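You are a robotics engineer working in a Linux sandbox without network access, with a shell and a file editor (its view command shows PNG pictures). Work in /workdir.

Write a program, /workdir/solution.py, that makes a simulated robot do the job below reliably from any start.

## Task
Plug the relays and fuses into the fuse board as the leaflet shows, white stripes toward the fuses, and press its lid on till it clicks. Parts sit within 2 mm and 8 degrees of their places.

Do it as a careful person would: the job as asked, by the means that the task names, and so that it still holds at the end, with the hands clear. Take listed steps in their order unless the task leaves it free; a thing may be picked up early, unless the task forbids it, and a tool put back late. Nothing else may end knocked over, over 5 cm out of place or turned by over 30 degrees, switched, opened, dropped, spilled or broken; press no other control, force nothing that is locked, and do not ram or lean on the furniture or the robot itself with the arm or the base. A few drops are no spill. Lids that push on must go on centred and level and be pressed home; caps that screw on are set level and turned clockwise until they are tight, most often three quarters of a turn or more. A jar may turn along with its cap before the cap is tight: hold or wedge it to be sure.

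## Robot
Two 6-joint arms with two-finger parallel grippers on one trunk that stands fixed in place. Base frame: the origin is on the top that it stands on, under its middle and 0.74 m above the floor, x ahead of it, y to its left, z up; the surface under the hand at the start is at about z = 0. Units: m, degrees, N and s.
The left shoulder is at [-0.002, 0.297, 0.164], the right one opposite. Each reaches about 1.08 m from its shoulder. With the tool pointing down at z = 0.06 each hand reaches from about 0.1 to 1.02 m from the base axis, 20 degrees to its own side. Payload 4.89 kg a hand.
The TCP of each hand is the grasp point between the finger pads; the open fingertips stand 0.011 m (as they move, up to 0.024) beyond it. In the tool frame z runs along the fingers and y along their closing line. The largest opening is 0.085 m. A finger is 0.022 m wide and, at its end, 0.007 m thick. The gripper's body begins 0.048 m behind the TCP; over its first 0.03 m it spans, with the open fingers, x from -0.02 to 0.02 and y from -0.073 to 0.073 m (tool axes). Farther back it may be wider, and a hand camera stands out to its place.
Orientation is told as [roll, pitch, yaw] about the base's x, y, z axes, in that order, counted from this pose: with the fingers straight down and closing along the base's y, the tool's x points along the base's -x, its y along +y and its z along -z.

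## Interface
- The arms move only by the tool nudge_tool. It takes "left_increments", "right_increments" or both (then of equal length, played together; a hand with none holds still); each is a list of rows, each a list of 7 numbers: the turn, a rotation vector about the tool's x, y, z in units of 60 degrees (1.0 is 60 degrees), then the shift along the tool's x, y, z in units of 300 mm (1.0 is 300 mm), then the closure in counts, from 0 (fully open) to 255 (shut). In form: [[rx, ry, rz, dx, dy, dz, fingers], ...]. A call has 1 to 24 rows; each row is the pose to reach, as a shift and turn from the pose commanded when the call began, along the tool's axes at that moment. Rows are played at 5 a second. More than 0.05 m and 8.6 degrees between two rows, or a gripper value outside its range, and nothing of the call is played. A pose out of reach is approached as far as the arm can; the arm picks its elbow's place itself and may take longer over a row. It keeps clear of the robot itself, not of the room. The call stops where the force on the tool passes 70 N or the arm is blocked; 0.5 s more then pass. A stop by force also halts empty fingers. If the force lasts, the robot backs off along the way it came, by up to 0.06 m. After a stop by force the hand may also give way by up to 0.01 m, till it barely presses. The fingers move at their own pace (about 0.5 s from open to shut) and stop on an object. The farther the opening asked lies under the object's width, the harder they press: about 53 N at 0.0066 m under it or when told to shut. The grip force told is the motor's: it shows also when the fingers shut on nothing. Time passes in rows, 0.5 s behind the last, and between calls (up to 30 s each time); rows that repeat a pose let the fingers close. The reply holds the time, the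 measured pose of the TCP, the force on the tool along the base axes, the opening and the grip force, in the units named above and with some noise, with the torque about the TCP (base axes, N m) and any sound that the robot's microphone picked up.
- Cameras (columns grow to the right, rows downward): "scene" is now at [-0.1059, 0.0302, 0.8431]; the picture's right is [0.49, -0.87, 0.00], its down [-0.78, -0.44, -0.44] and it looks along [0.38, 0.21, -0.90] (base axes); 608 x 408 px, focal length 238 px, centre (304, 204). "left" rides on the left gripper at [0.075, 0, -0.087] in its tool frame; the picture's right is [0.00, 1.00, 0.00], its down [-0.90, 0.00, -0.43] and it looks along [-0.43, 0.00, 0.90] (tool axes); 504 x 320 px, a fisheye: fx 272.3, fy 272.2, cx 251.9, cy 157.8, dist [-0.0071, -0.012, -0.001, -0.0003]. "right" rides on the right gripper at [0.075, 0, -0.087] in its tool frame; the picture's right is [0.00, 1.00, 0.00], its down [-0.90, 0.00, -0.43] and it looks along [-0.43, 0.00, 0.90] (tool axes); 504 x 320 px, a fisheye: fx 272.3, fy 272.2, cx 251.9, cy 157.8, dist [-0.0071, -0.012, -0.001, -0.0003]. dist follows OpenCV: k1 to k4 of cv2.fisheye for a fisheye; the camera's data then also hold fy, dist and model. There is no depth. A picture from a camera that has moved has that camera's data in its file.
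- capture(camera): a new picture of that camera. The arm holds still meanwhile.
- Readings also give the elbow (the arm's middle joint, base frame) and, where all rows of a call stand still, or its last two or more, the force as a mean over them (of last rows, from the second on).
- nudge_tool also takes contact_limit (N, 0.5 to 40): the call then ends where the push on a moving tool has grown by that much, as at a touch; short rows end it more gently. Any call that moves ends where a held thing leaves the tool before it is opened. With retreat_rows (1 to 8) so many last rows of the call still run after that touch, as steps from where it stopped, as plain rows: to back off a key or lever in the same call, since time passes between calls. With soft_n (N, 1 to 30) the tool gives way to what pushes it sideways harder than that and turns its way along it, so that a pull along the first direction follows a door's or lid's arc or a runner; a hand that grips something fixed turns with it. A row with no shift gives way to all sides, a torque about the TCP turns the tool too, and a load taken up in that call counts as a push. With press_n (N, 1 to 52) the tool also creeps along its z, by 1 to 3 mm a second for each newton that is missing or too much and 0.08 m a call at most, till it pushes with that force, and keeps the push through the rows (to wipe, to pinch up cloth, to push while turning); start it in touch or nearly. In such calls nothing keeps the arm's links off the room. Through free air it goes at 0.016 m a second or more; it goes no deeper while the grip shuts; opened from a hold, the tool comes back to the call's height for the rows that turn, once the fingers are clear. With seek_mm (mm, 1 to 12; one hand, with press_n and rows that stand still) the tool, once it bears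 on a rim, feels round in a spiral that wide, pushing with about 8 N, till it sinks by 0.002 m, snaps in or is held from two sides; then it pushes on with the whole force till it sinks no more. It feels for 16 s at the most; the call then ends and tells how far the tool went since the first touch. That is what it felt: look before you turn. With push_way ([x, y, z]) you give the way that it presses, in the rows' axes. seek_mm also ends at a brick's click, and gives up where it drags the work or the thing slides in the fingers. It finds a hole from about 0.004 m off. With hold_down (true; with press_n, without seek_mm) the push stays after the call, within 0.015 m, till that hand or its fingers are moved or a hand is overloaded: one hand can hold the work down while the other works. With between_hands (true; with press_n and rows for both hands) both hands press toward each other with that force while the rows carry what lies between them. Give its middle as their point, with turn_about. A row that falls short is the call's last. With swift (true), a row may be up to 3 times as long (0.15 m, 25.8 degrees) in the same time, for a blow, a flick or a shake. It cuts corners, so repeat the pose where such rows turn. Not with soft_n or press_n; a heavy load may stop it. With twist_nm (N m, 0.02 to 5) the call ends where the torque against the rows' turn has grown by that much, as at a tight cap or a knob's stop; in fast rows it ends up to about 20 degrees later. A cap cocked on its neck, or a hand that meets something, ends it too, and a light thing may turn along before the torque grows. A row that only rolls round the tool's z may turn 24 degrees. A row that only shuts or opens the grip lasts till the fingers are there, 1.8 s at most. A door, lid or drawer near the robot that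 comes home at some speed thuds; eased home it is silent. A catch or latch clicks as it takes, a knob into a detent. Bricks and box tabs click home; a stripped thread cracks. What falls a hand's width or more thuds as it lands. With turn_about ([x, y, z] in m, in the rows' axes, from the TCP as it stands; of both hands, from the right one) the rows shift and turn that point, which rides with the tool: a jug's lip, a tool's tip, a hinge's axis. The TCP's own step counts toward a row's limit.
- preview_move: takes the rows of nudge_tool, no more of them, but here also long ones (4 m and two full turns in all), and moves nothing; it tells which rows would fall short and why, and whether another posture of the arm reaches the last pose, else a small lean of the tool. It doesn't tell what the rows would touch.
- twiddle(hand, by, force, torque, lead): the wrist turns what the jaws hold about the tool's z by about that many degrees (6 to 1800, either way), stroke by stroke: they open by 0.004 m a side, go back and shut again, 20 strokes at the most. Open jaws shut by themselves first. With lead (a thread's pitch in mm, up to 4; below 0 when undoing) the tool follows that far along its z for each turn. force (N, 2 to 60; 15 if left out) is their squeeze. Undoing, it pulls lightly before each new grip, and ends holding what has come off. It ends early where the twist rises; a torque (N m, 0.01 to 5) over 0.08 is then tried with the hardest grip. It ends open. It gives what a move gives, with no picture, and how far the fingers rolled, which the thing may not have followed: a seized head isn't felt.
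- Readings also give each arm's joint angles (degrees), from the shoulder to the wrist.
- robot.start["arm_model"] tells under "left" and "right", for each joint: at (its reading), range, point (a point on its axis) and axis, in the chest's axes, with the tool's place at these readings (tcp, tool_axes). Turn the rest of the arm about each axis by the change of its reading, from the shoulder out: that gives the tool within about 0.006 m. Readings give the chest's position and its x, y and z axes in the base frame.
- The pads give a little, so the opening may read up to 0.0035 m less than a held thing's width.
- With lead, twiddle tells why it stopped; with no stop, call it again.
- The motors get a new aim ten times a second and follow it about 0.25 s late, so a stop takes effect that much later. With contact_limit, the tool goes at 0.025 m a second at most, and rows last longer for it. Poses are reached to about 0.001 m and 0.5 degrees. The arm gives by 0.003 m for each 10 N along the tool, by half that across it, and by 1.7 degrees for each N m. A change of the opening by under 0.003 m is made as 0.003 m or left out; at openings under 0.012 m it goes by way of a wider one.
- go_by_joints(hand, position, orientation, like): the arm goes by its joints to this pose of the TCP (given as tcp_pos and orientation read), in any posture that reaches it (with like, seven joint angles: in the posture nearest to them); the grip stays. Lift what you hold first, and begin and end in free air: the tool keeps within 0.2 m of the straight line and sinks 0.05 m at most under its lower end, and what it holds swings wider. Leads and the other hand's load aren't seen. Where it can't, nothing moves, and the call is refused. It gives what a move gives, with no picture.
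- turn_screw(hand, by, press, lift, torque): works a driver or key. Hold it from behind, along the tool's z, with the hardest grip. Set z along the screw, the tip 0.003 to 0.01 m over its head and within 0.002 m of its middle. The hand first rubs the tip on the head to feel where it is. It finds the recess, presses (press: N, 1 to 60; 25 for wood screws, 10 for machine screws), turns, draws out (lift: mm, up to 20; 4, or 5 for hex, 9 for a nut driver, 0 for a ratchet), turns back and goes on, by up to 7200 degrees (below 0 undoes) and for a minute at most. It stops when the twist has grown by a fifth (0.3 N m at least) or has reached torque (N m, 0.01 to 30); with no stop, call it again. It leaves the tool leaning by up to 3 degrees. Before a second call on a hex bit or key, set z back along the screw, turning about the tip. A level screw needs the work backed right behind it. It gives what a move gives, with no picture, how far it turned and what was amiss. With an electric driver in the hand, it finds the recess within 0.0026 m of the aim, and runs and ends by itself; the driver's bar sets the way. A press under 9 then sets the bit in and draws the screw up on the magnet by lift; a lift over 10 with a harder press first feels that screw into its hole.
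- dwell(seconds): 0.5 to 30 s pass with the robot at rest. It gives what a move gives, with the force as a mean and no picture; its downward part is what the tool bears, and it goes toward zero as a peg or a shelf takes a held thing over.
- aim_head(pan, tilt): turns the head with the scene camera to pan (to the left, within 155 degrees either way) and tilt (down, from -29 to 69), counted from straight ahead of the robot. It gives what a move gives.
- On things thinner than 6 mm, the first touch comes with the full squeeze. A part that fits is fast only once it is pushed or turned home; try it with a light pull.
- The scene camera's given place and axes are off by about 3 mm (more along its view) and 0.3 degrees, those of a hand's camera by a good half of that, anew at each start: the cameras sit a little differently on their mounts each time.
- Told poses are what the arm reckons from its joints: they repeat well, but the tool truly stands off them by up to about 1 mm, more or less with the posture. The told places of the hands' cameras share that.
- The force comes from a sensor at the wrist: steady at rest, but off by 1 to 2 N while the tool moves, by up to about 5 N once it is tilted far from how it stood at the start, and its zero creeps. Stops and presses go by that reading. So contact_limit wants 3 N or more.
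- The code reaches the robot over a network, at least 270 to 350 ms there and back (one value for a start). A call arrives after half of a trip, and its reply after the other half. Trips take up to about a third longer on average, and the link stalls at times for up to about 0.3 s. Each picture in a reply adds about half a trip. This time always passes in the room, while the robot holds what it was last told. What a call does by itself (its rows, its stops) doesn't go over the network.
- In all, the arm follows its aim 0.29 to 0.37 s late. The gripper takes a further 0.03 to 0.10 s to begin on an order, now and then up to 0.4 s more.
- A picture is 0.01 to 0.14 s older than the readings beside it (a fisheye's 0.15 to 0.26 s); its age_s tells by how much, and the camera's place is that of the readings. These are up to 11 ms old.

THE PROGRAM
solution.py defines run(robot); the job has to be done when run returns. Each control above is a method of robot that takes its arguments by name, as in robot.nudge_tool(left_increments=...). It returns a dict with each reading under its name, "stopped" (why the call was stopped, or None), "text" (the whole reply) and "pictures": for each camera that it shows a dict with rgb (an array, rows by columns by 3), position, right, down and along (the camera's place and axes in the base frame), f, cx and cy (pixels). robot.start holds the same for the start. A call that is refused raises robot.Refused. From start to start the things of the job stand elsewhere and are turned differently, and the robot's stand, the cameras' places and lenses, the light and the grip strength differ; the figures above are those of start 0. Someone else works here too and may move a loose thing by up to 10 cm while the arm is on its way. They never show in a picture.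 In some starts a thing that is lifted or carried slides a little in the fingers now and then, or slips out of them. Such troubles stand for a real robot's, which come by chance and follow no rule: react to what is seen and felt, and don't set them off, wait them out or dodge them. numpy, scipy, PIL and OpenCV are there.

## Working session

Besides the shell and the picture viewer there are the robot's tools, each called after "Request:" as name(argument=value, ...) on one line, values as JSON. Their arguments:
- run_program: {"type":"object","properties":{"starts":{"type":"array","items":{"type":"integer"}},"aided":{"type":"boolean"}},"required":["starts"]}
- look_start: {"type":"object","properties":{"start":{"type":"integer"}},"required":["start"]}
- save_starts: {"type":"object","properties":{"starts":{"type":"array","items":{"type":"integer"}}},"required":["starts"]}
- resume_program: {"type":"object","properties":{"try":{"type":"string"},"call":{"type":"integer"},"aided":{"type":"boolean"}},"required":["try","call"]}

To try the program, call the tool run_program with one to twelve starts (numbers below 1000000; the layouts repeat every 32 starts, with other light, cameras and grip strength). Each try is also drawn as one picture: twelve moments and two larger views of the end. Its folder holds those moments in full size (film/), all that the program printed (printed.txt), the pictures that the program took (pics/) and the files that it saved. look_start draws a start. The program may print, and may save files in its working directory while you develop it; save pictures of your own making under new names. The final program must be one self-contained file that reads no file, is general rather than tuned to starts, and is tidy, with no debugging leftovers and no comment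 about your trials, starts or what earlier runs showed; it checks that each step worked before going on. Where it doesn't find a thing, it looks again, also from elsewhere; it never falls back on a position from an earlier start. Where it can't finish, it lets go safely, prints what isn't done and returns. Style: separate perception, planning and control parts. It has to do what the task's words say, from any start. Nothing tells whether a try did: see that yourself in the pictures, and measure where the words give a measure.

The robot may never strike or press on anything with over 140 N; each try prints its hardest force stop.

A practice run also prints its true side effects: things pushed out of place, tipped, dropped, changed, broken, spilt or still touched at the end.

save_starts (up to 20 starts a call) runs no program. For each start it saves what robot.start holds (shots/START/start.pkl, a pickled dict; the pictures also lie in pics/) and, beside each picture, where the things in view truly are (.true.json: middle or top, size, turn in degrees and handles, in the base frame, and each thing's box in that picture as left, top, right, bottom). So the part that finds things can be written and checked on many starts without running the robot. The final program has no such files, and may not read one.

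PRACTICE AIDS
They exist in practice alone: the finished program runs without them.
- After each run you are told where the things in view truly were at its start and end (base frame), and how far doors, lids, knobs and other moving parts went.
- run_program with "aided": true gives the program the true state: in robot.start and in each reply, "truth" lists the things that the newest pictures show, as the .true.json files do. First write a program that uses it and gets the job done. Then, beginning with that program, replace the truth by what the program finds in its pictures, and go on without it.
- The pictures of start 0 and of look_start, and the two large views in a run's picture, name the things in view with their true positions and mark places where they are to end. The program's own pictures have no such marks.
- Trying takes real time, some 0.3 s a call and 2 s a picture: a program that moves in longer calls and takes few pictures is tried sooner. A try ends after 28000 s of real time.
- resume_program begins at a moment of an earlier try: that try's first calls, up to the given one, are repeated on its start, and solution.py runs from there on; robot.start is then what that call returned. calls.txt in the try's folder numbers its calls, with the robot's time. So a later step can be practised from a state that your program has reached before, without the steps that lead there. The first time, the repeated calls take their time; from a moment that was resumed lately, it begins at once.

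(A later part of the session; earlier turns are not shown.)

```bash
cd /workdir && ls -la . src dev && cat mk.sh && wc -l src/*.py && cat src/00_head.py src/01_trace.py src/10_geometry.py src/20_kit.py
```

```text
.:
total 96
drwxr-xr-x  9 agent agent  4096 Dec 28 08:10 .
drwxr-xr-x 22 root  root   4096 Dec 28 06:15 ..
drwxr-xr-x  2 agent agent  4096 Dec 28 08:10 dev
-rwxr-xr-x  1 agent agent   127 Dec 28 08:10 mk.sh
drwxr-xr-x  2 agent agent  4096 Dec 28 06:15 pics
drwxr-xr-x 22 agent agent  4096 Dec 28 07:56 runs
drwxr-xr-x 22 agent agent  4096 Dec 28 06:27 shots
-rw-r--r--  1 agent agent 53252 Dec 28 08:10 solution.py
drwxr-xr-x  2 agent agent  4096 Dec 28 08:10 src
drwxr-xr-x  3 agent agent  4096 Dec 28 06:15 start0
drwxr-xr-x  2 agent agent  4096 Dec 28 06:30 tmp

dev:
total 124
drwxr-xr-x 2 agent agent 4096 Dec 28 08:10 .
drwxr-xr-x 9 agent agent 4096 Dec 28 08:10 ..
-rw-r--r-- 1 agent agent 2359 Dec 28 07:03 ba.py
-rw-r--r-- 1 agent agent 2079 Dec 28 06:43 base.py
-rw-r--r-- 1 agent agent  722 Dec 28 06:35 bo.py
-rw-r--r-- 1 agent agent 1497 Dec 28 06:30 cam.py
-rw-r--r-- 1 agent agent 1080 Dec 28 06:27 e1.py
-rw-r--r-- 1 agent agent 1777 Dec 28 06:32 e2.py
-rw-r--r-- 1 agent agent 1453 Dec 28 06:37 e3.py
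-rw-r--r-- 1 agent agent 2772 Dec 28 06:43 e4.py
-rw-r--r-- 1 agent agent 2839 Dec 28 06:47 e4b.py
-rw-r--r-- 1 agent agent 4006 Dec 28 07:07 e5.py
-rw-r--r-- 1 agent agent 6485 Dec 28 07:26 e6.py
-rw-r--r-- 1 agent agent 4593 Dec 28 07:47 e7.py
-rw-r--r-- 1 agent agent  389 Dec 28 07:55 e8.py
-rw-r--r-- 1 agent agent 1253 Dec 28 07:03 geo.py
-rw-r--r-- 1 agent agent  984 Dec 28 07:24 geo2.py
-rw-r--r-- 1 agent agent 3798 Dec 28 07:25 geo3.py
-rw-r--r-- 1 agent agent 2551 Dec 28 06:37 kin.py
-rw-r--r-- 1 agent agent 1468 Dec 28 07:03 lib.py
-rw-r--r-- 1 agent agent  793 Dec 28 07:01 mont.py
-rw-r--r-- 1 agent agent  775 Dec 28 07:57 sc.py
-rw-r--r-- 1 agent agent  975 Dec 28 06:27 summ.py
-rw-r--r-- 1 agent agent 1944 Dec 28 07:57 t1.py
-rw-r--r-- 1 agent agent  960 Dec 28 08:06 t2.py
-rw-r--r-- 1 agent agent  527 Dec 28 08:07 t3.py
-rw-r--r-- 1 agent agent 2330 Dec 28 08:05 t4.py
-rw-r--r-- 1 agent agent 1623 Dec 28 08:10 tail.py
-rw-r--r-- 1 agent agent  559 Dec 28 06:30 wall.py

src:
total 84
drwxr-xr-x 2 agent agent  4096 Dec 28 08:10 .
drwxr-xr-x 9 agent agent  4096 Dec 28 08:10 ..
-rw-r--r-- 1 agent agent   343 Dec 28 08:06 00_head.py
-rw-r--r-- 1 agent agent    30 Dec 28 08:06 01_trace.py
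-rw-r--r-- 1 agent agent  3311 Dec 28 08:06 10_geometry.py
-rw-r--r-- 1 agent agent  4398 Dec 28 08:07 20_kit.py
-rw-r--r-- 1 agent agent  8737 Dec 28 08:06 30_fit.py
-rw-r--r-- 1 agent agent  5518 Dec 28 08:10 35_scene.py
-rw-r--r-- 1 agent agent  6509 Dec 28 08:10 40_models.py
-rw-r--r-- 1 agent agent  7510 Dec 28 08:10 50_plan.py
-rw-r--r-- 1 agent agent  5127 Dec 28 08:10 60_arm.py
-rw-r--r-- 1 agent agent 10146 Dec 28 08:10 70_job.py
#!/bin/sh
cd /workdir; cat src/*.py dev/tail.py $1 > solution.py; python -c "import ast;ast.parse(open('solution.py').read())"
   13 src/00_head.py
    5 src/01_trace.py
  108 src/10_geometry.py
  116 src/20_kit.py
  187 src/30_fit.py
  120 src/35_scene.py
  137 src/40_models.py
  145 src/50_plan.py
  114 src/60_arm.py
  231 src/70_job.py
 1176 total
"""Plugs the relays and fuses into the fuse board and presses its lid on."""

import copy
import itertools
import math
from dataclasses import dataclass, replace
from typing import NamedTuple

import cv2
import numpy as np
from scipy import ndimage
from scipy.optimize import linear_sum_assignment
from scipy.spatial.transform import Rotation


def trace(*what):
    pass

# ----------------------------------------------------------------------------
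# Geometry: a pose is a 4 x 4 matrix, lengths are in metres, angles in degrees
# ----------------------------------------------------------------------------

MM = 0.001
UP = np.array([0.0, 0.0, 1.0])
FINGERS_DOWN = np.diag([-1.0, 1.0, -1.0])


def pose_of(place=(0, 0, 0), axes=None):
    pose = np.eye(4)
    pose[:3, 3] = place
    if axes is not None:
        pose[:3, :3] = axes
    return pose


def shifted(x=0.0, y=0.0, z=0.0):
    return pose_of((x, y, z))


def turned(x=0.0, y=0.0, z=0.0):
    """The pose turned by this rotation vector."""
    return pose_of(axes=cv2.Rodrigues(np.radians([x, y, z]))[0])


def stepped(step):
    """The pose for six numbers: a shift and a rotation vector."""
    pose = turned(*step[3:6])
    pose[:3, 3] = step[:3]
    return pose


def inverse(pose):
    return pose_of(-pose[:3, :3].T @ pose[:3, 3], pose[:3, :3].T)


def carry(pose, points):
    return np.asarray(points) @ pose[:3, :3].T + pose[:3, 3]


def step_between(a, b):
    """The shift and rotation vector from pose a to pose b, in a's axes."""
    change = inverse(a) @ b
    return np.r_[change[:3, 3], Rotation.from_matrix(change[:3, :3]).as_rotvec(degrees=True)]


def gap_between(a, b):
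    """The distance and the angle between two poses."""
    step = step_between(a, b)
    return np.linalg.norm(step[:3]), np.linalg.norm(step[3:])


def level_pose(x, y, z, yaw):
    return shifted(x, y, z) @ turned(z=yaw)


def yaw_of(pose):
    return np.degrees(np.arctan2(pose[1, 0] - pose[0, 1], pose[0, 0] + pose[1, 1]))


def tilt_of(pose):
    return np.degrees(np.arccos(np.clip(pose[2, 2], -1, 1)))


def unit(vectors):
    return vectors / np.maximum(np.linalg.norm(vectors, axis=-1, keepdims=True), 1e-12)


def corners_of(low, high):
    return np.array(list(itertools.product(*zip(low, high))), float)


def grid_of(low, high, pitch):
    """Points that fill the box from low to high."""
    axes = [np.linspace(a, b, math.ceil((b - a) / pitch - 1e-6) + 1) for a, b in zip(low, high)]
    return np.stack(np.meshgrid(*axes), -1).reshape(-1, len(axes))


class Box(NamedTuple):
    pose: np.ndarray
    low: np.ndarray
    high: np.ndarray

    def at(self, pose):
        return self._replace(pose=pose @ self.pose)

    def grown(self, margin):
        return Box(self.pose, np.subtract(self.low, margin), np.add(self.high, margin))

    def points(self, pitch):
        return carry(self.pose, grid_of(self.low, self.high, pitch))

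    def distance(self, points):
        """How far the points lie outside; below zero inside."""
        local = carry(inverse(self.pose), points)
        beyond = np.maximum(self.low - local, local - self.high)
        return np.linalg.norm(np.maximum(beyond, 0), axis=-1) + np.minimum(beyond.max(-1), 0)

    def hides(self, eye, points):
        """Which of the lines from the eye to the points pass through the box."""
        start = carry(inverse(self.pose), eye)
        way = carry(inverse(self.pose), points) - start
        way = np.where(np.abs(way) < 1e-9, 1e-9, way)
        a, b = (self.low - start) / way, (self.high - start) / way
        enter, leave = np.minimum(a, b).max(-1), np.maximum(a, b).min(-1)
        return (enter < leave) & (enter < 1) & (leave > 0)


# ----------------------------------------------------------------------------
# The kit: sizes, colours and the leaflet's plan
# ----------------------------------------------------------------------------

@dataclass(frozen=True)
class Shape:
    """A part's body, with its origin in the middle of the underside. Fingers close along its x."""
    length: float
    width: float
    height: float
    pins: float
    rounding: float
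    keyed: bool = False

    @property
    def low(self):
        return np.array([-self.length / 2, -self.width / 2, 0])

    @property
    def high(self):
        return np.array([self.length / 2, self.width / 2, self.height])

    def box(self, pose):
        return Box(pose, self.low, self.high)


RELAY = Shape(28 * MM, 28 * MM, 26 * MM, 11 * MM, 2 * MM, keyed=True)
LARGE_FUSE = Shape(29.2 * MM, 8.9 * MM, 21.6 * MM, 12.7 * MM, 0.8 * MM)
SMALL_FUSE = Shape(19.1 * MM, 5.1 * MM, 12 * MM, 6.5 * MM, 0.5 * MM)
LID = Shape(114.6 * MM, 191 * MM, 44 * MM, 0.0, 4 * MM)
HANDLE = Shape(10 * MM, 60 * MM, 20 * MM, 0.0, 2 * MM)
BOARD = Shape(108 * MM, 184 * MM, 40 * MM, 0.0, 2 * MM)
STRIPE = (-9.5 * MM, 0.0, 5.4 * MM, 23.5 * MM)
LID_SEAT = -8 * MM


@dataclass(frozen=True)
class Socket:
    """A place on the board, counted from the middle of its top, and the part that belongs there."""
    name: str
    shape: Shape
    colour: str
    x: float
    y: float


RELAY_SOCKETS = [Socket(f"{name} relay", RELAY, colour, 26 * MM, y * MM) for name, colour, y in (
    ("START", "black", 66), ("FAN", "grey", 22), ("PUMP", "green", -22), ("HORN", "black", -66))]
FUSE_SOCKETS = [Socket(f"{name} fuse", shape, colour, -24.1 * MM, y * MM) for name, shape, colour, y in (
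    ("large 40 A", LARGE_FUSE, "orange", -20), ("large 30 A", LARGE_FUSE, "green", 3),
    ("large 50 A", LARGE_FUSE, "red", 26), ("large 20 A", LARGE_FUSE, "yellow", 49),
    ("large 60 A", LARGE_FUSE, "blue", 72), ("small 15 A", SMALL_FUSE, "blue", -79),
    ("small 10 A", SMALL_FUSE, "red", -60), ("small 20 A", SMALL_FUSE, "yellow", -41))]


@dataclass(frozen=True)
class Block:
    """A wooden block, in whose pockets the parts for these sockets stand."""
    shape: Shape
    pockets: tuple
    sockets: tuple


RELAY_BLOCK = Block(Shape(110 * MM, 110 * MM, 18 * MM, 0.0, 1 * MM),
                    tuple(itertools.product((-30 * MM, 30 * MM), repeat=2)), tuple(RELAY_SOCKETS))
FUSE_BLOCK = Block(Shape(110 * MM, 156 * MM, 18 * MM, 0.0, 1 * MM),
                   tuple(itertools.product((-30 * MM, 30 * MM), (-57 * MM, -19 * MM, 19 * MM, 57 * MM))),
                   tuple(FUSE_SOCKETS))

LEAFLET_FACE = np.array([[-0.095, 0.21, 0], [-0.095, -0.21, 0], [0.055, -0.21, 0.265], [0.055, 0.21, 0.265]])
FLANGE = 24 * MM


class Colour(NamedTuple):
    """Red, green and blue as shares of the bench's, and how much shade and glare change them."""
    rgb: tuple
    shade: float = 0.3
    glare: float = 0.1


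COLOURS = {
    "bench": Colour((1.0, 1.0, 1.0), 0.2, 0), "wood": Colour((0.82, 0.6, 0.4), 0.35, 0.05),
    "lid": Colour((0.64, 0.685, 0.715), 0.14, 0),
    "handle": Colour((0.22, 0.23, 0.24), 0.4, 0), "black": Colour((0.22, 0.22, 0.23), 0.3),
    "grey": Colour((0.6, 0.63, 0.66), 0.2, 0.05), "green": Colour((0.25, 0.58, 0.28)),
    "blue": Colour((0.25, 0.4, 0.8)), "red": Colour((0.9, 0.24, 0.21)),
    "orange": Colour((0.98, 0.5, 0.19)), "yellow": Colour((0.82, 0.69, 0.17)),
}


@dataclass(eq=False)
class Part:
    """A relay, a fuse or the lid, and where it was last seen."""
    shape: Shape
    colour: str
    pose: np.ndarray

    def box(self):
        return self.shape.box(self.pose)


def fingertip(opening):
    """How far the fingertips stand beyond the TCP."""
    return math.sqrt(0.0575 ** 2 - (opening / 2 - 0.0055) ** 2) - 0.033


def finger_boxes(opening):
    """Boxes round the pads, their backs, the knuckles and the links, in the tool's axes."""
    half, tip = opening / 2, fingertip(opening)
    spans = [(0.011, half, half + 0.0075, tip - 0.038, tip), (0.008, half, half + 0.014, tip - 0.04, tip - 0.006),
             (0.019, half, half + 0.014, tip - 0.06, tip - 0.04), (0.012, half, half + 0.031, tip - 0.06, tip - 0.044),
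             (0.018, half / 2, 0.066, -0.09, tip - 0.068)]
    return [Box(turned(z=side), np.array([-x, near, back]), np.array([x, far, front]))
            for x, near, far, back, front in spans for side in (0, 180)]
```

```bash
cd /workdir && cat src/30_fit.py src/35_scene.py
```

```text
# ----------------------------------------------------------------------------
# Perception: pictures, and fitting the edges of a model to them
# ----------------------------------------------------------------------------

class View:
    """One picture, with its camera's lens and pose."""

    def __init__(self, picture, correction=np.eye(4), screens=()):
        self.rgb = picture["rgb"].astype(np.float32)
        axes = np.column_stack([picture["right"], picture["down"], picture["along"]])
        self.told = pose_of(picture["position"], Rotation.from_matrix(axes).as_matrix())
        self.pose = self.told @ correction
        self.focal = np.array([picture["f"], picture.get("fy", picture["f"])])
        self.centre = np.array([picture["cx"], picture["cy"]])
        self.bend = np.r_[picture["dist"][::-1], 1.0] if picture.get("model") == "fisheye" else None
        self.screens = list(screens)

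    def lens(self, points):
        """Pixels of points that are given in the camera's axes."""
        if self.bend is None:
            return self.centre + self.focal * points[..., :2] / np.maximum(points[..., 2:], 1e-6)
        radius = np.maximum(np.linalg.norm(points[..., :2], axis=-1, keepdims=True), 1e-9)
        angle = np.arctan2(radius, points[..., 2:])
        return self.centre + self.focal * points[..., :2] * angle * np.polyval(self.bend, angle ** 2) / radius

    def pixels(self, points):
        return self.lens(carry(inverse(self.pose), points))

    def rays(self, pixels):
        flat = (np.asarray(pixels, float) - self.centre) / self.focal
        depth = np.ones_like(flat[..., :1])
        if self.bend is not None:
            bent = np.maximum(np.linalg.norm(flat, axis=-1, keepdims=True), 1e-9)
            angle = bent
            for _ in range(6):
                angle = bent / np.polyval(self.bend, angle ** 2)
            flat, depth = flat * np.sin(angle) / bent, np.cos(angle)
        return unit(np.concatenate([flat, depth], -1)) @ self.pose[:3, :3].T

    def on_level(self, pixels, height):
        """Where the rays of these pixels meet the level plane at this height."""
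        rays, eye = self.rays(pixels), self.pose[:3, 3]
        return eye + rays * (height - eye[2]) / np.minimum(rays[..., 2:], -1e-3)

    def inside(self, pixels, margin=2):
        size = np.array(self.rgb.shape[1::-1])
        return np.all((pixels >= margin) & (pixels <= size - 1 - margin), axis=-1)

    def sample(self, pixels, image=None):
        image = self.rgb if image is None else image
        maps = pixels.reshape(len(pixels), -1, 2).astype(np.float32)
        values = cv2.remap(image, maps, None, cv2.INTER_CUBIC, borderMode=cv2.BORDER_REPLICATE)
        return values.reshape(pixels.shape[:-1] + image.shape[2:])

    def in_sight(self, points):
        """Which points lie in the picture and behind none of its screens."""
        free = self.inside(self.pixels(points))
        for box in self.screens:
            free &= ~box.hides(self.pose[:3, 3], points)
        return free

    def behind(self, boxes):
        """The same view, in which these boxes also hide what lies behind them."""
        view = copy.copy(self)
        view.screens = self.screens + list(boxes)
        return view


@dataclass
class Edges:
    """Points along a model's edges. Brightness, where known, rises along `brighter`."""
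    point: np.ndarray
    along: np.ndarray
    brighter: np.ndarray

    def __add__(self, other):
        return Edges(*(np.vstack(pair) for pair in zip(vars(self).values(), vars(other).values())))

    def where(self, keep):
        return Edges(self.point[keep], self.along[keep], self.brighter[keep])

    def at(self, pose):
        return Edges(carry(pose, self.point), self.along @ pose[:3, :3].T, self.brighter @ pose[:3, :3].T)


NO_EDGES = Edges(*np.zeros((3, 0, 3)))


def line_edges(a, b, pitch, spare, brighter=(0, 0, 0)):
    """Edge points from a to b, leaving out `spare` at both ends."""
    a, b = np.asarray(a, float), np.asarray(b, float)
    length = np.linalg.norm(b - a)
    count = max(1, round((length - 2 * spare) / pitch))
    steps = spare + (length - 2 * spare) * (np.arange(count) + 0.5) / count
    along = np.tile((b - a) / length, (count, 1))
    return Edges(a + steps[:, None] * along, along, np.tile(np.asarray(brighter, float), (count, 1)))


def patch_edges(x, y, length, width, shade, z=0.0, pitch=1.5 * MM):
    """The outline of a level rectangle that is brighter (shade 1) or darker (-1) than its surround."""
    edges, middle = NO_EDGES, np.array([x, y, z])
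    half_x, half_y = np.array([length / 2, 0, 0]), np.array([0, width / 2, 0])
    for out, side in ((half_x, half_y), (-half_x, half_y), (half_y, half_x), (-half_y, half_x)):
        edges += line_edges(middle + out - side, middle + out + side, pitch, 0.7 * MM, -shade * unit(out))
    return edges


@dataclass
class Matches:
    """Model points, and the lines in the picture on which they were found."""
    point: np.ndarray
    pixel: np.ndarray
    normal: np.ndarray
    weight: np.ndarray


def match_edges(view, edges, pose, reach):
    """Seeks each edge point across its edge, up to `reach` pixels from where the pose puts it."""
    edges = edges.where(view.in_sight(carry(pose, edges.point)))
    if not len(edges.point):
        return Matches(edges.point, np.zeros((0, 2)), np.zeros((0, 2)), np.zeros(0))
    placed = edges.at(pose)
    pixel = view.pixels(placed.point)
    tangent = unit(view.pixels(placed.point + MM * placed.along) - pixel)
    normal = tangent[:, ::-1] * [1, -1]
    sign = np.sign(np.round(((view.pixels(placed.point + MM * placed.brighter) - pixel) * normal).sum(1), 6))
    offsets = np.arange(-reach - 2.5, reach + 2.6, 0.5)
    across = pixel[:, None] + offsets[:, None] * normal[:, None]
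    profile = sum(view.sample(across + k * tangent[:, None]) for k in (-1, 0, 1)) / 3
    slope = ndimage.gaussian_filter1d(profile, 1.2, axis=1, order=1)[:, 4:-4] * 2
    offsets = offsets[4:-4]
    strength = np.where(sign[:, None] == 0, np.sqrt((slope ** 2).mean(2)), sign[:, None] * slope[..., 1:].mean(2))
    peak = (strength[:, 1:-1] >= strength[:, :-2]) & (strength[:, 1:-1] > strength[:, 2:])
    score = peak * np.sqrt(np.maximum(strength[:, 1:-1], 0)) * np.exp(-0.7 * (offsets[1:-1] / reach) ** 2)
    rows, best = np.arange(len(pixel)), score.argmax(1) + 1
    before, top, after = (strength[rows, best + k] for k in (-1, 0, 1))
    found = offsets[best] + 0.25 * np.clip((before - after) / np.minimum(before - 2 * top + after, -1e-6), -1, 1)
    weight = (score.max(1) > 0) * top ** 2 / (top ** 2 + 4.0 ** 2)
    return Matches(edges.point, pixel + found[:, None] * normal, normal, weight)


@dataclass
class Fit:
    step: np.ndarray
    support: float
    count: int
    pose: np.ndarray = None


def fit_step(views, model, seen_as, spread, reaches):
    """Finds the step, of about this spread, that best lays a model's edges on those in the views.

    model(eye) gives the edges that show from that point of the model's frame, and seen_as(step)
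    the model's pose in each view's camera. Support is the share of the edges that was found.
    """
    spread, step = np.asarray(spread, float), np.zeros(len(spread))

    def misses(step):
        return np.concatenate([((view.lens(carry(pose, m.point)) - m.pixel) * m.normal).sum(1)
                               for view, pose, m in zip(views, seen_as(step), matches)])

    for reach in reaches:
        matches = [match_edges(view, model(inverse(pose)[:3, 3]), view.pose @ pose, reach)
                   for view, pose in zip(views, seen_as(step))]
        weight = np.concatenate([m.weight for m in matches])
        for tolerance in (reach, reach / 2, reach / 4, reach / 4):
            miss = misses(step)
            slopes = np.column_stack([(misses(step + 0.01 * row) - miss) / 0.01 for row in np.diag(spread)])
            weighted = slopes.T * weight / (1 + (miss / tolerance) ** 2) ** 2
            step = step - spread * np.linalg.solve(weighted @ slopes + np.eye(len(step)), weighted @ miss + step / spread)
    found = (np.abs(misses(step)) < 0.8) & (weight > 0.2)
    return Fit(step, found.sum() / max(len(found), 1), int(found.sum()))


def fit_pose(views, model, pose, spread, reaches=(5, 3, 2, 1.5)):
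    """Refines the pose of a thing that stood still while the views were taken."""
    fit = fit_step(views, model, lambda step: [inverse(view.pose) @ pose @ stepped(step) for view in views],
                   spread, reaches)
    fit.pose = pose @ stepped(fit.step)
    return fit



def level_spread(shift, turn):
    """The spread of a step that keeps a thing level and at its height."""
    return [shift, shift, 0.01 * MM, 0.01, 0.01, turn]


# ----------------------------------------------------------------------------
# Perception: colours, and where things stand as the scene camera shows them
# ----------------------------------------------------------------------------

WORK_AREA = np.array([[-0.06, -0.42, 0], [0.56, 0.42, 0]])


def tones_of(view, bench_points):
    """The picture's colours as shares of the bench's, which shows at most of these points."""
    image = cv2.GaussianBlur(view.rgb, (0, 0), 0.7) + 2
    colours = view.sample(view.pixels(bench_points[view.in_sight(bench_points)])[None], image)[0]
    darkest = colours.min(1)
    return image / np.median(colours[darkest >= np.median(darkest)], 0)


def evened(tones):
    """The tones with the slow changes of the light across the bench taken out."""
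    light = cv2.morphologyEx(cv2.medianBlur(tones.mean(2), 5), cv2.MORPH_CLOSE, np.ones((51, 51)))
    return tones / cv2.GaussianBlur(np.maximum(light, 0.6) / 1.03, (0, 0), 15)[..., None]


def likeness(tones, name):
    """How well each tone has this colour, from 0 to 1."""
    rgb, shade, glare = COLOURS[name]
    spread = shade ** 2 * np.outer(rgb, rgb) + glare ** 2 + 0.06 ** 2 * np.eye(3)
    miss = tones - rgb
    return np.exp(-0.5 * (miss @ np.linalg.inv(spread) * miss).sum(-1)).astype(np.float32)


def top_points(shape, pitch):
    """Points on a shape's top, a little inside its outline."""
    return grid_of(shape.low + [pitch / 4, pitch / 4, shape.height], shape.high - [pitch / 4, pitch / 4, 0], pitch)


def loop_points(corners, pitch):
    return np.vstack([line_edges(a, b, pitch, 0).point for a, b in zip(corners, np.roll(corners, -1, 0))])


def ring_points(shape, gap):
    """Points around a shape, at half its height."""
    corners = corners_of(shape.low[:2] - gap, shape.high[:2] + gap)[[0, 1, 3, 2]]
    return loop_points(np.c_[corners, np.full(4, shape.height / 2)], 0.02)


def sweep(view, probes, turn, taken=()):
    """The pose on the bench at which the probes read highest, or None if they read low everywhere.

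    A probe is an image and the points of the thing at which it is read. Yaws up to `turn` are
    tried, and places near the poses in `taken` are left out.
    """
    def best_of(places, yaws):
        scores = np.array([
            np.mean([view.sample(view.pixels(places[:, None] + carry(turned(z=yaw), points)), image).mean(1)
                     for image, points in probes], 0) for yaw in yaws])
        row, column = np.unravel_index(scores.argmax(), scores.shape)
        return places[column], yaws[row], scores.max()

    places = grid_of(*WORK_AREA, 0.015)
    for pose in taken:
        places = places[np.linalg.norm(places[:, :2] - pose[:2, 3], axis=1) > 0.09]
    place, yaw, _ = best_of(places, np.arange(-turn, turn + 1, 9.0))
    near = np.array([0.016, 0.016, 0])
    place, yaw, score = best_of(grid_of(place - near, place + near, 0.002), yaw + np.arange(-12, 12.1, 1.5))
    trace("sweep", score)
    return level_pose(*place, yaw) if score > 0.6 else None


def find_box(view, inside, shape, turn, taken=(), skirt=0.0, marks=()):
    """The pose of a box on the bench whose pixels are those of the image `inside`, or None."""
    inside = cv2.GaussianBlur(inside, (0, 0), 2)
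    around = ring_points(shape, np.array([0.008 + shape.height / 6, 0.008 + skirt]))
    pose = sweep(view, [(inside, top_points(shape, 0.024)), (1 - inside, around), *marks], turn, taken)
    if pose is None:
        return None
    return fit_pose([view], outline_model(shape, 0.006), pose, level_spread(0.003, 3), (3, 2, 1.5)).pose


def find_leaflet(view, tones):
    """The leaflet's pose, or None. Its paper is a little warmer than the bench."""
    warmth = tones[..., 0] - tones[..., 2]
    paper = np.clip((warmth - 0.015) / 0.05, 0, 1) * (warmth < 0.25)
    middle = LEAFLET_FACE.mean(0)
    margin, around = (loop_points(middle + scale * (LEAFLET_FACE - middle), 0.04) for scale in (0.95, 1.05))
    return sweep(view, [(paper, margin), (1 - paper, around)], 45)


def find_bench_end(view, tones):
    """The y at which the bench ends on the right, where a wall may stand."""
    points = grid_of((0.28, -0.7, 0), (0.5, -0.4, 0), 0.005)
    seen = view.sample(view.pixels(points)[None], tones)[0]
    pale = seen.min(1) > 0.7 * seen.max(1)
    return -0.4 - 0.3 * pale.mean()


@dataclass
class Layout:
    """The poses of the large things on the bench; None for what did not show."""
    board: np.ndarray
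    blocks: dict
    lid: np.ndarray
    leaflet: np.ndarray
    wall: float


def find_layout(view, board=None):
    """Finds the large things. The board is bolted down, so once found it may be given."""
    tones = evened(tones_of(view, grid_of(*WORK_AREA, 0.01)))
    if board is None:
        unlabelled = cv2.morphologyEx(tones.max(2), cv2.MORPH_OPEN, np.ones((7, 7)))
        board = find_box(view, np.clip((0.7 - unlabelled) / 0.12, 0, 1), BOARD, 45, skirt=FLANGE)
    taken = [] if board is None else [board]
    wood = np.clip((tones[..., 0] - tones[..., 2]) / 0.25, 0, 1)
    fuses = find_box(view, wood, FUSE_BLOCK.shape, 90, taken)
    relays = find_box(view, wood, RELAY_BLOCK.shape, 45, taken + ([] if fuses is None else [fuses]))
    handle = (likeness(tones, "handle"), top_points(HANDLE, 0.01) + 0.9 * LID.height * UP)
    lid = find_box(view, likeness(tones, "lid"), LID, 90, taken, marks=[handle])
    return Layout(board, {RELAY_BLOCK: relays, FUSE_BLOCK: fuses}, lid, find_leaflet(view, tones),
                  find_bench_end(view, tones))
```

```bash
cd /workdir && cat src/40_models.py src/50_plan.py
```

```text
# ----------------------------------------------------------------------------
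# Perception: edge models of the things, and measuring them with a hand camera
# ----------------------------------------------------------------------------

def box_edges(shape, eye, pitch, dark=False):
    """The edges of a rounded box that show from the eye. A dark box is darker than what is behind it."""
    middle, core = (shape.low + shape.high) / 2, (shape.high - shape.low) / 2 - shape.rounding
    edges = NO_EDGES
    for axis in range(3):
        along = np.eye(3)[axis] * core
        for signs in itertools.product((-1, 1), repeat=2):
            out = np.insert(signs, axis, 0)
            beyond = np.delete(out * (eye - middle) - core, axis)
            facing = beyond > shape.rounding
            if facing.any():
                normal = out * np.insert(unit(np.ones(2) if facing.all() else np.abs(beyond[::-1])), axis, 0)
                line = middle + out * core + shape.rounding * normal
                edges += line_edges(line - along, line + along, pitch, 0.7 * MM, normal * (dark and not facing.all()))
    return edges


def outline_model(shape, pitch=0.004):
    def model(eye):
        edges = box_edges(shape, eye, pitch, dark=True)
        return edges.where(edges.brighter.any(1))
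    return model


def part_model(shape):
    stripe = patch_edges(*STRIPE, 1, shape.height) if shape.keyed else NO_EDGES
    return lambda eye: box_edges(shape, eye, 1.5 * MM) + stripe.where(np.full(len(stripe.point), eye[2] > 0.04))


def handle_model(eye):
    return outline_model(HANDLE, 1.5 * MM)(eye - LID.height * UP).at(shifted(z=LID.height))


def lid_model(eye):
    return handle_model(eye) + outline_model(LID, 0.005)(eye)


def board_marks():
    """The slots and white bars on the board's top."""
    marks = []
    for socket in RELAY_SOCKETS:
        marks += [(socket.x + x * MM, socket.y + y * MM, length * MM, width * MM, shade) for x, y, length, width, shade in (
            (8, 0, 2.3, 7.8, -1), (0, 8.4, 7.8, 2.3, -1), (0, -8.4, 7.8, 2.3, -1), (-8.3, 0, 7.8, 2.3, -1),
            (-15.85, 0, 2.3, 23.5, 1))]
    marks += [(socket.x, socket.y, socket.shape.length - 3.2 * MM, 2.3 * MM, -1) for socket in FUSE_SOCKETS]
    return sum((patch_edges(*mark) for mark in marks), NO_EDGES)


def calibrate(views, board):
    """Fits the board and the hand camera's true mounting at once, from views at several turns of the hand.

    Gives the pose of the board's top, the camera's correction, and the share of the marks found.
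    """
    for reaches in ((20, 12), (6, 3)):
        board = fit_pose(views, outline_model(BOARD), board, level_spread(0.01, 3), reaches).pose
    top, marks = board @ shifted(z=BOARD.height), board_marks()
    fit = fit_step(views, lambda eye: marks,
                   lambda step: [inverse(view.told @ stepped(step[6:])) @ top @ stepped(step[:6]) for view in views],
                   [5 * MM, 5 * MM, 0.01 * MM, 0.2, 0.2, 2] + [2 * MM] * 3 + [0.3] * 3, (9, 6, 4, 3, 2, 1.5))
    trace("calibrate", fit.step * np.tile([1e3, 1e3, 1e3, 1, 1, 1], 2), fit.support)
    return top @ stepped(fit.step[:6]), stepped(fit.step[6:]), fit.support


def bench_tones(view):
    """A hand camera's picture as shares of the bench's colour."""
    rows, columns = view.rgb.shape[:2]
    return tones_of(view, view.on_level(grid_of((10, 10), (columns - 10, rows - 10), 8), 0.0))


def presence(view, tones, part):
    """How well the part's colour fills its outline in the picture and ends there, up to 1."""
    eye = carry(inverse(part.pose), view.pose[:3, 3])
    outline = outline_model(part.shape, 2 * MM)(eye)
    inside = part.box().grown(-1.2 * MM).points(part.shape.height / 5)
    around = carry(part.pose, outline.point + 2.5 * MM * outline.brighter)
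    means = []
    for points in (inside, around):
        points = points[view.in_sight(points)]
        if len(points) < 8:
            return np.nan
        means.append(likeness(view.sample(view.pixels(points)[None], tones), part.colour).mean())
    return means[0] - 0.7 * means[1]


def facing_by_stripe(views, pose):
    """A standing relay's pose, turned by as many quarters as puts its white stripe where it shows."""
    x, y, length, width = STRIPE
    stripe = grid_of((x - length / 5, y - width / 2.5, RELAY.height), (x + length / 5, y + width / 2.5, RELAY.height), MM)

    def whiteness(pose):
        points = carry(pose, stripe)
        return sum(np.percentile(view.sample(view.pixels(points)[None]).min(-1), 15) for view in views)

    return max((pose @ turned(z=quarter) for quarter in (0, 90, 180, 270)), key=whiteness)


def read_block(views, block, pose):
    """The block's exact pose and the parts that stand in it, or None if the block is not there."""
    for reaches in ((20, 12), (6, 3, 2)):
        fit = fit_pose(views, outline_model(block.shape), pose, level_spread(0.01, 3), reaches)
        pose = fit.pose
    trace("block", pose[:2, 3], yaw_of(pose), fit.support)
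    if fit.support < 0.45:
        return None
    tones = [bench_tones(view) for view in views]
    scores, found = np.zeros((len(block.pockets), len(block.sockets))), {}
    for row, pocket in enumerate(block.pockets):
        seat = pose @ shifted(*pocket, block.shape.height)
        for column, socket in enumerate(block.sockets):
            part = found[row, column] = Part(socket.shape, socket.colour, seat)
            seen = [presence(view, tone, part) for view, tone in zip(views, tones)]
            scores[row, column] = np.nanmax(seen + [0])
    trace("scores", scores.round(2))
    parts = [found[pair] for pair in zip(*linear_sum_assignment(-scores)) if scores[pair] > 0.15]
    for part in parts:
        if part.shape.keyed:
            part.pose = facing_by_stripe([view for view in views if view.in_sight(part.pose[None, :3, 3])[0]], part.pose)
    return pose, parts


def model_of(part):
    return lid_model if part.shape == LID else part_model(part.shape)


def measure(views, part, spread, reaches=(5, 3, 2, 1.5)):
    """The part's exact pose, or None if it is not about where it was."""
    fit = fit_pose(views, model_of(part), part.pose, spread, reaches)
    seen = replace(part, pose=fit.pose)
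    colour = 1 if part.shape == LID else np.nanmax([presence(view, bench_tones(view), seen) for view in views] + [0])
    trace("measure", part.colour, fit.step * [1e3, 1e3, 1e3, 1, 1, 1], fit.support, fit.count, colour)
    return fit.pose if fit.support > 0.4 and colour > 0.08 else None


# ----------------------------------------------------------------------------
# Planning: the arm's kinematics, clearances, routes and grips
# ----------------------------------------------------------------------------

READY = np.array([50.0, 0, 100, 100, 90, 50])
CRUISE = 0.085


class Chain:
    """One arm's six joints, as the robot describes them."""

    def __init__(self, start, side):
        model = {key: np.array(value, float) for key, value in start["arm_model"][side].items()}
        chest = pose_of(start["chest position"], np.transpose(start["chest axes"]))
        self.used = model["axis"].any(1)
        self.zero, self.range = model["at"][self.used], model["range"][self.used]
        self.points = carry(chest, model["point"][self.used])
        self.axes = unit(model["axis"][self.used] @ chest[:3, :3].T)
        self.home = chest @ pose_of(model["tcp"], Rotation.from_matrix(model["tool_axes"].T).as_matrix())

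    def links(self, angles):
        """The tool's pose, and a point on each joint's axis and its direction."""
        motion, points, axes = np.eye(4), [], []
        for point, axis, angle in zip(self.points, self.axes, angles - self.zero):
            points.append(carry(motion, point))
            axes.append(motion[:3, :3] @ axis)
            motion = motion @ shifted(*point) @ turned(*axis * angle) @ shifted(*-point)
        return motion @ self.home, np.array(points), np.array(axes)

    def solve(self, pose, angles=READY):
        """The angles that give this pose with the elbow up and the wrist unflipped, or None."""
        for _ in range(40):
            tool, points, axes = self.links(angles)
            miss = np.r_[pose[:3, 3] - tool[:3, 3], cv2.Rodrigues(pose[:3, :3] @ tool[:3, :3].T)[0].ravel()]
            if np.abs(miss).max() < 1e-4:
                angles = np.r_[angles[:5], (angles[5] + 180) % 360 - 180]
                within = np.all((angles > self.range[:, 0] + 4) & (angles < self.range[:, 1] - 4))
                return angles if within and 15 < angles[4] < 165 else None
            slopes = np.vstack([np.cross(axes, tool[:3, 3] - points).T, axes.T])
            change = np.degrees(np.linalg.solve(slopes.T @ slopes + 1e-5 * np.eye(6), slopes.T @ miss))
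            angles = angles + change * min(1, 20 / np.abs(change).max())
        return None

    def path(self, start, end, fineness=1):
        """Angles on the way from start to end, near enough to each other for a row each."""
        count = 1
        while True:
            steps = np.linspace(start, end, count + 1)
            poses = [self.links(angles)[0] for angles in steps]
            if all(rows_between(a, b, fineness) == 1 for a, b in zip(poses, poses[1:])):
                return list(steps[1:])
            count += 1 + count // 4

    def spheres(self, angles):
        """Middles and radii of spheres that hold the arm's links, the hand's body and its camera."""
        tool, (_, shoulder, elbow, wrist, bend, flange), _ = self.links(angles)
        across = unit(bend - wrist)
        limbs = [(shoulder, elbow + 0.13 * across, 0.06), (elbow + 0.13 * across, elbow, 0.06), (elbow, wrist, 0.045),
                 (wrist - 0.015 * across, bend, 0.043), (bend, flange, 0.043),
                 (flange, carry(tool, (0, 0, -0.115)), 0.042),
                 (carry(tool, (0.03, 0, -0.12)), carry(tool, (0.075, 0, -0.1)), 0.027)]
        return (np.vstack([np.linspace(a, b, 8) for a, b, _ in limbs]), np.repeat([r for _, _, r in limbs], 8))


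def rows_between(a, b, fineness=1):
    distance, angle = gap_between(a, b)
    return max(1, math.ceil(fineness * max(distance / 0.045, angle / 8)))


def straight(start, end, count):
    """Poses on the straight line from start to end."""
    step = step_between(start, end)
    return [start @ stepped(step * share) for share in np.arange(1, count + 1) / count]


def hand_points(opening, load=None):
    """Points that fill the fingers and the part they hold, in the tool's axes."""
    points = [box.points(0.006 if index < 4 else 0.016) for index, box in enumerate(finger_boxes(opening))]
    if load is not None:
        points.append(Box(load.pose, load.shape.low - load.shape.pins * UP, load.shape.high).points(0.015))
    return np.vstack(points)


def is_clear(chain, angles, hand, obstacles):
    """Whether the arm at these angles, with these points of its hand, touches neither bench nor box."""
    if angles is None:
        return False
    points, radii = chain.spheres(angles)
    points = np.vstack([points, carry(chain.links(angles)[0], hand)])
    radii = np.r_[radii, np.zeros(len(hand))]
    return (points[:, 2] > radii).all() and all((box.distance(points) > radii).all() for box in obstacles)


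def lifted(pose, hand):
    """The pose, raised till the hand and its load are above all that lies on the bench."""
    return shifted(z=max(0, CRUISE - carry(pose, hand)[:, 2].min())) @ pose


def routes(chain, start, goal, hand, obstacles, hub):
    """Clear paths of poses from start to goal: up, across, if need be by way of the hub, and down."""
    ends = [chain.solve(pose) for pose in (start, lifted(start, hand), lifted(goal, hand), goal)]
    if any(angles is None for angles in ends):
        return
    for height in (None, 0.15, 0.28):
        stops = list(ends)
        if height is not None:
            middle = chain.links((ends[1] + ends[2]) / 2)[0]
            stops.insert(2, chain.solve(pose_of(hub + height * UP, middle[:3, :3])))
        if any(angles is None for angles in stops):
            continue
        legs = [(a, b) for a, b in zip(stops, stops[1:]) if np.abs(a - b).max() > 0.05]
        if all(is_clear(chain, angles, hand, obstacles) for a, b in legs for angles in chain.path(a, b, 2)):
            yield [chain.links(angles)[0] for a, b in legs for angles in chain.path(a, b)][:-1] + [goal]


def hold_on(shape, lean, side):
    """The tool's pose on a part: across its x, leaning about it, with the camera on the one side."""
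    floor = {RELAY: 8 * MM, LARGE_FUSE: 5 * MM, SMALL_FUSE: 2.5 * MM, HANDLE: 3 * MM}[shape]
    aside = np.clip(lean / 30, -1, 1) * max(0, 8 * MM - shape.width / 2)
    tool = (shifted(z=(floor + shape.height) / 2) @ turned(x=lean) @ shifted(y=aside)
            @ turned(z=90 * side) @ pose_of(axes=FINGERS_DOWN))
    lowest = carry(tool, [(x, 0, fingertip(shape.length)) for x in (-0.011, 0.011)])[:, 2].min()
    return tool @ shifted(z=(floor - lowest) / tool[2, 2])


def holds_on(part, base):
    """Ways to hold a standing part, the best first: upright, with the camera toward the arm's base."""
    shape, seat = (HANDLE, shifted(z=LID.height)) if part.shape == LID else (part.shape, np.eye(4))
    near = -1 if carry(inverse(part.pose), base)[1] > 0 else 1
    ways = sorted(itertools.product((0, 8, -8, 16, -16, 24, -24, 32, -32), (near, -near)),
                  key=lambda way: abs(way[0]) + 28 * (way[1] != near))
    return [seat @ hold_on(shape, lean, side) for lean, side in ways]


def view_pose(point, yaw, distance, lean=0.0):
    """The tool's pose from which its camera sees this point well, from about this far under the TCP."""
    return shifted(*point) @ turned(z=yaw) @ pose_of(axes=FINGERS_DOWN) @ turned(y=lean) @ shifted(-0.015, 0, -distance)


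def views_of(point, yaws, distance):
    """Poses from which to look at a point, the best first."""
    return [view_pose(point, yaw, distance + extra, lean)
            for extra in (0, 0.04) for lean in (0, 15, -15, 28, -28) for yaw in yaws]
```

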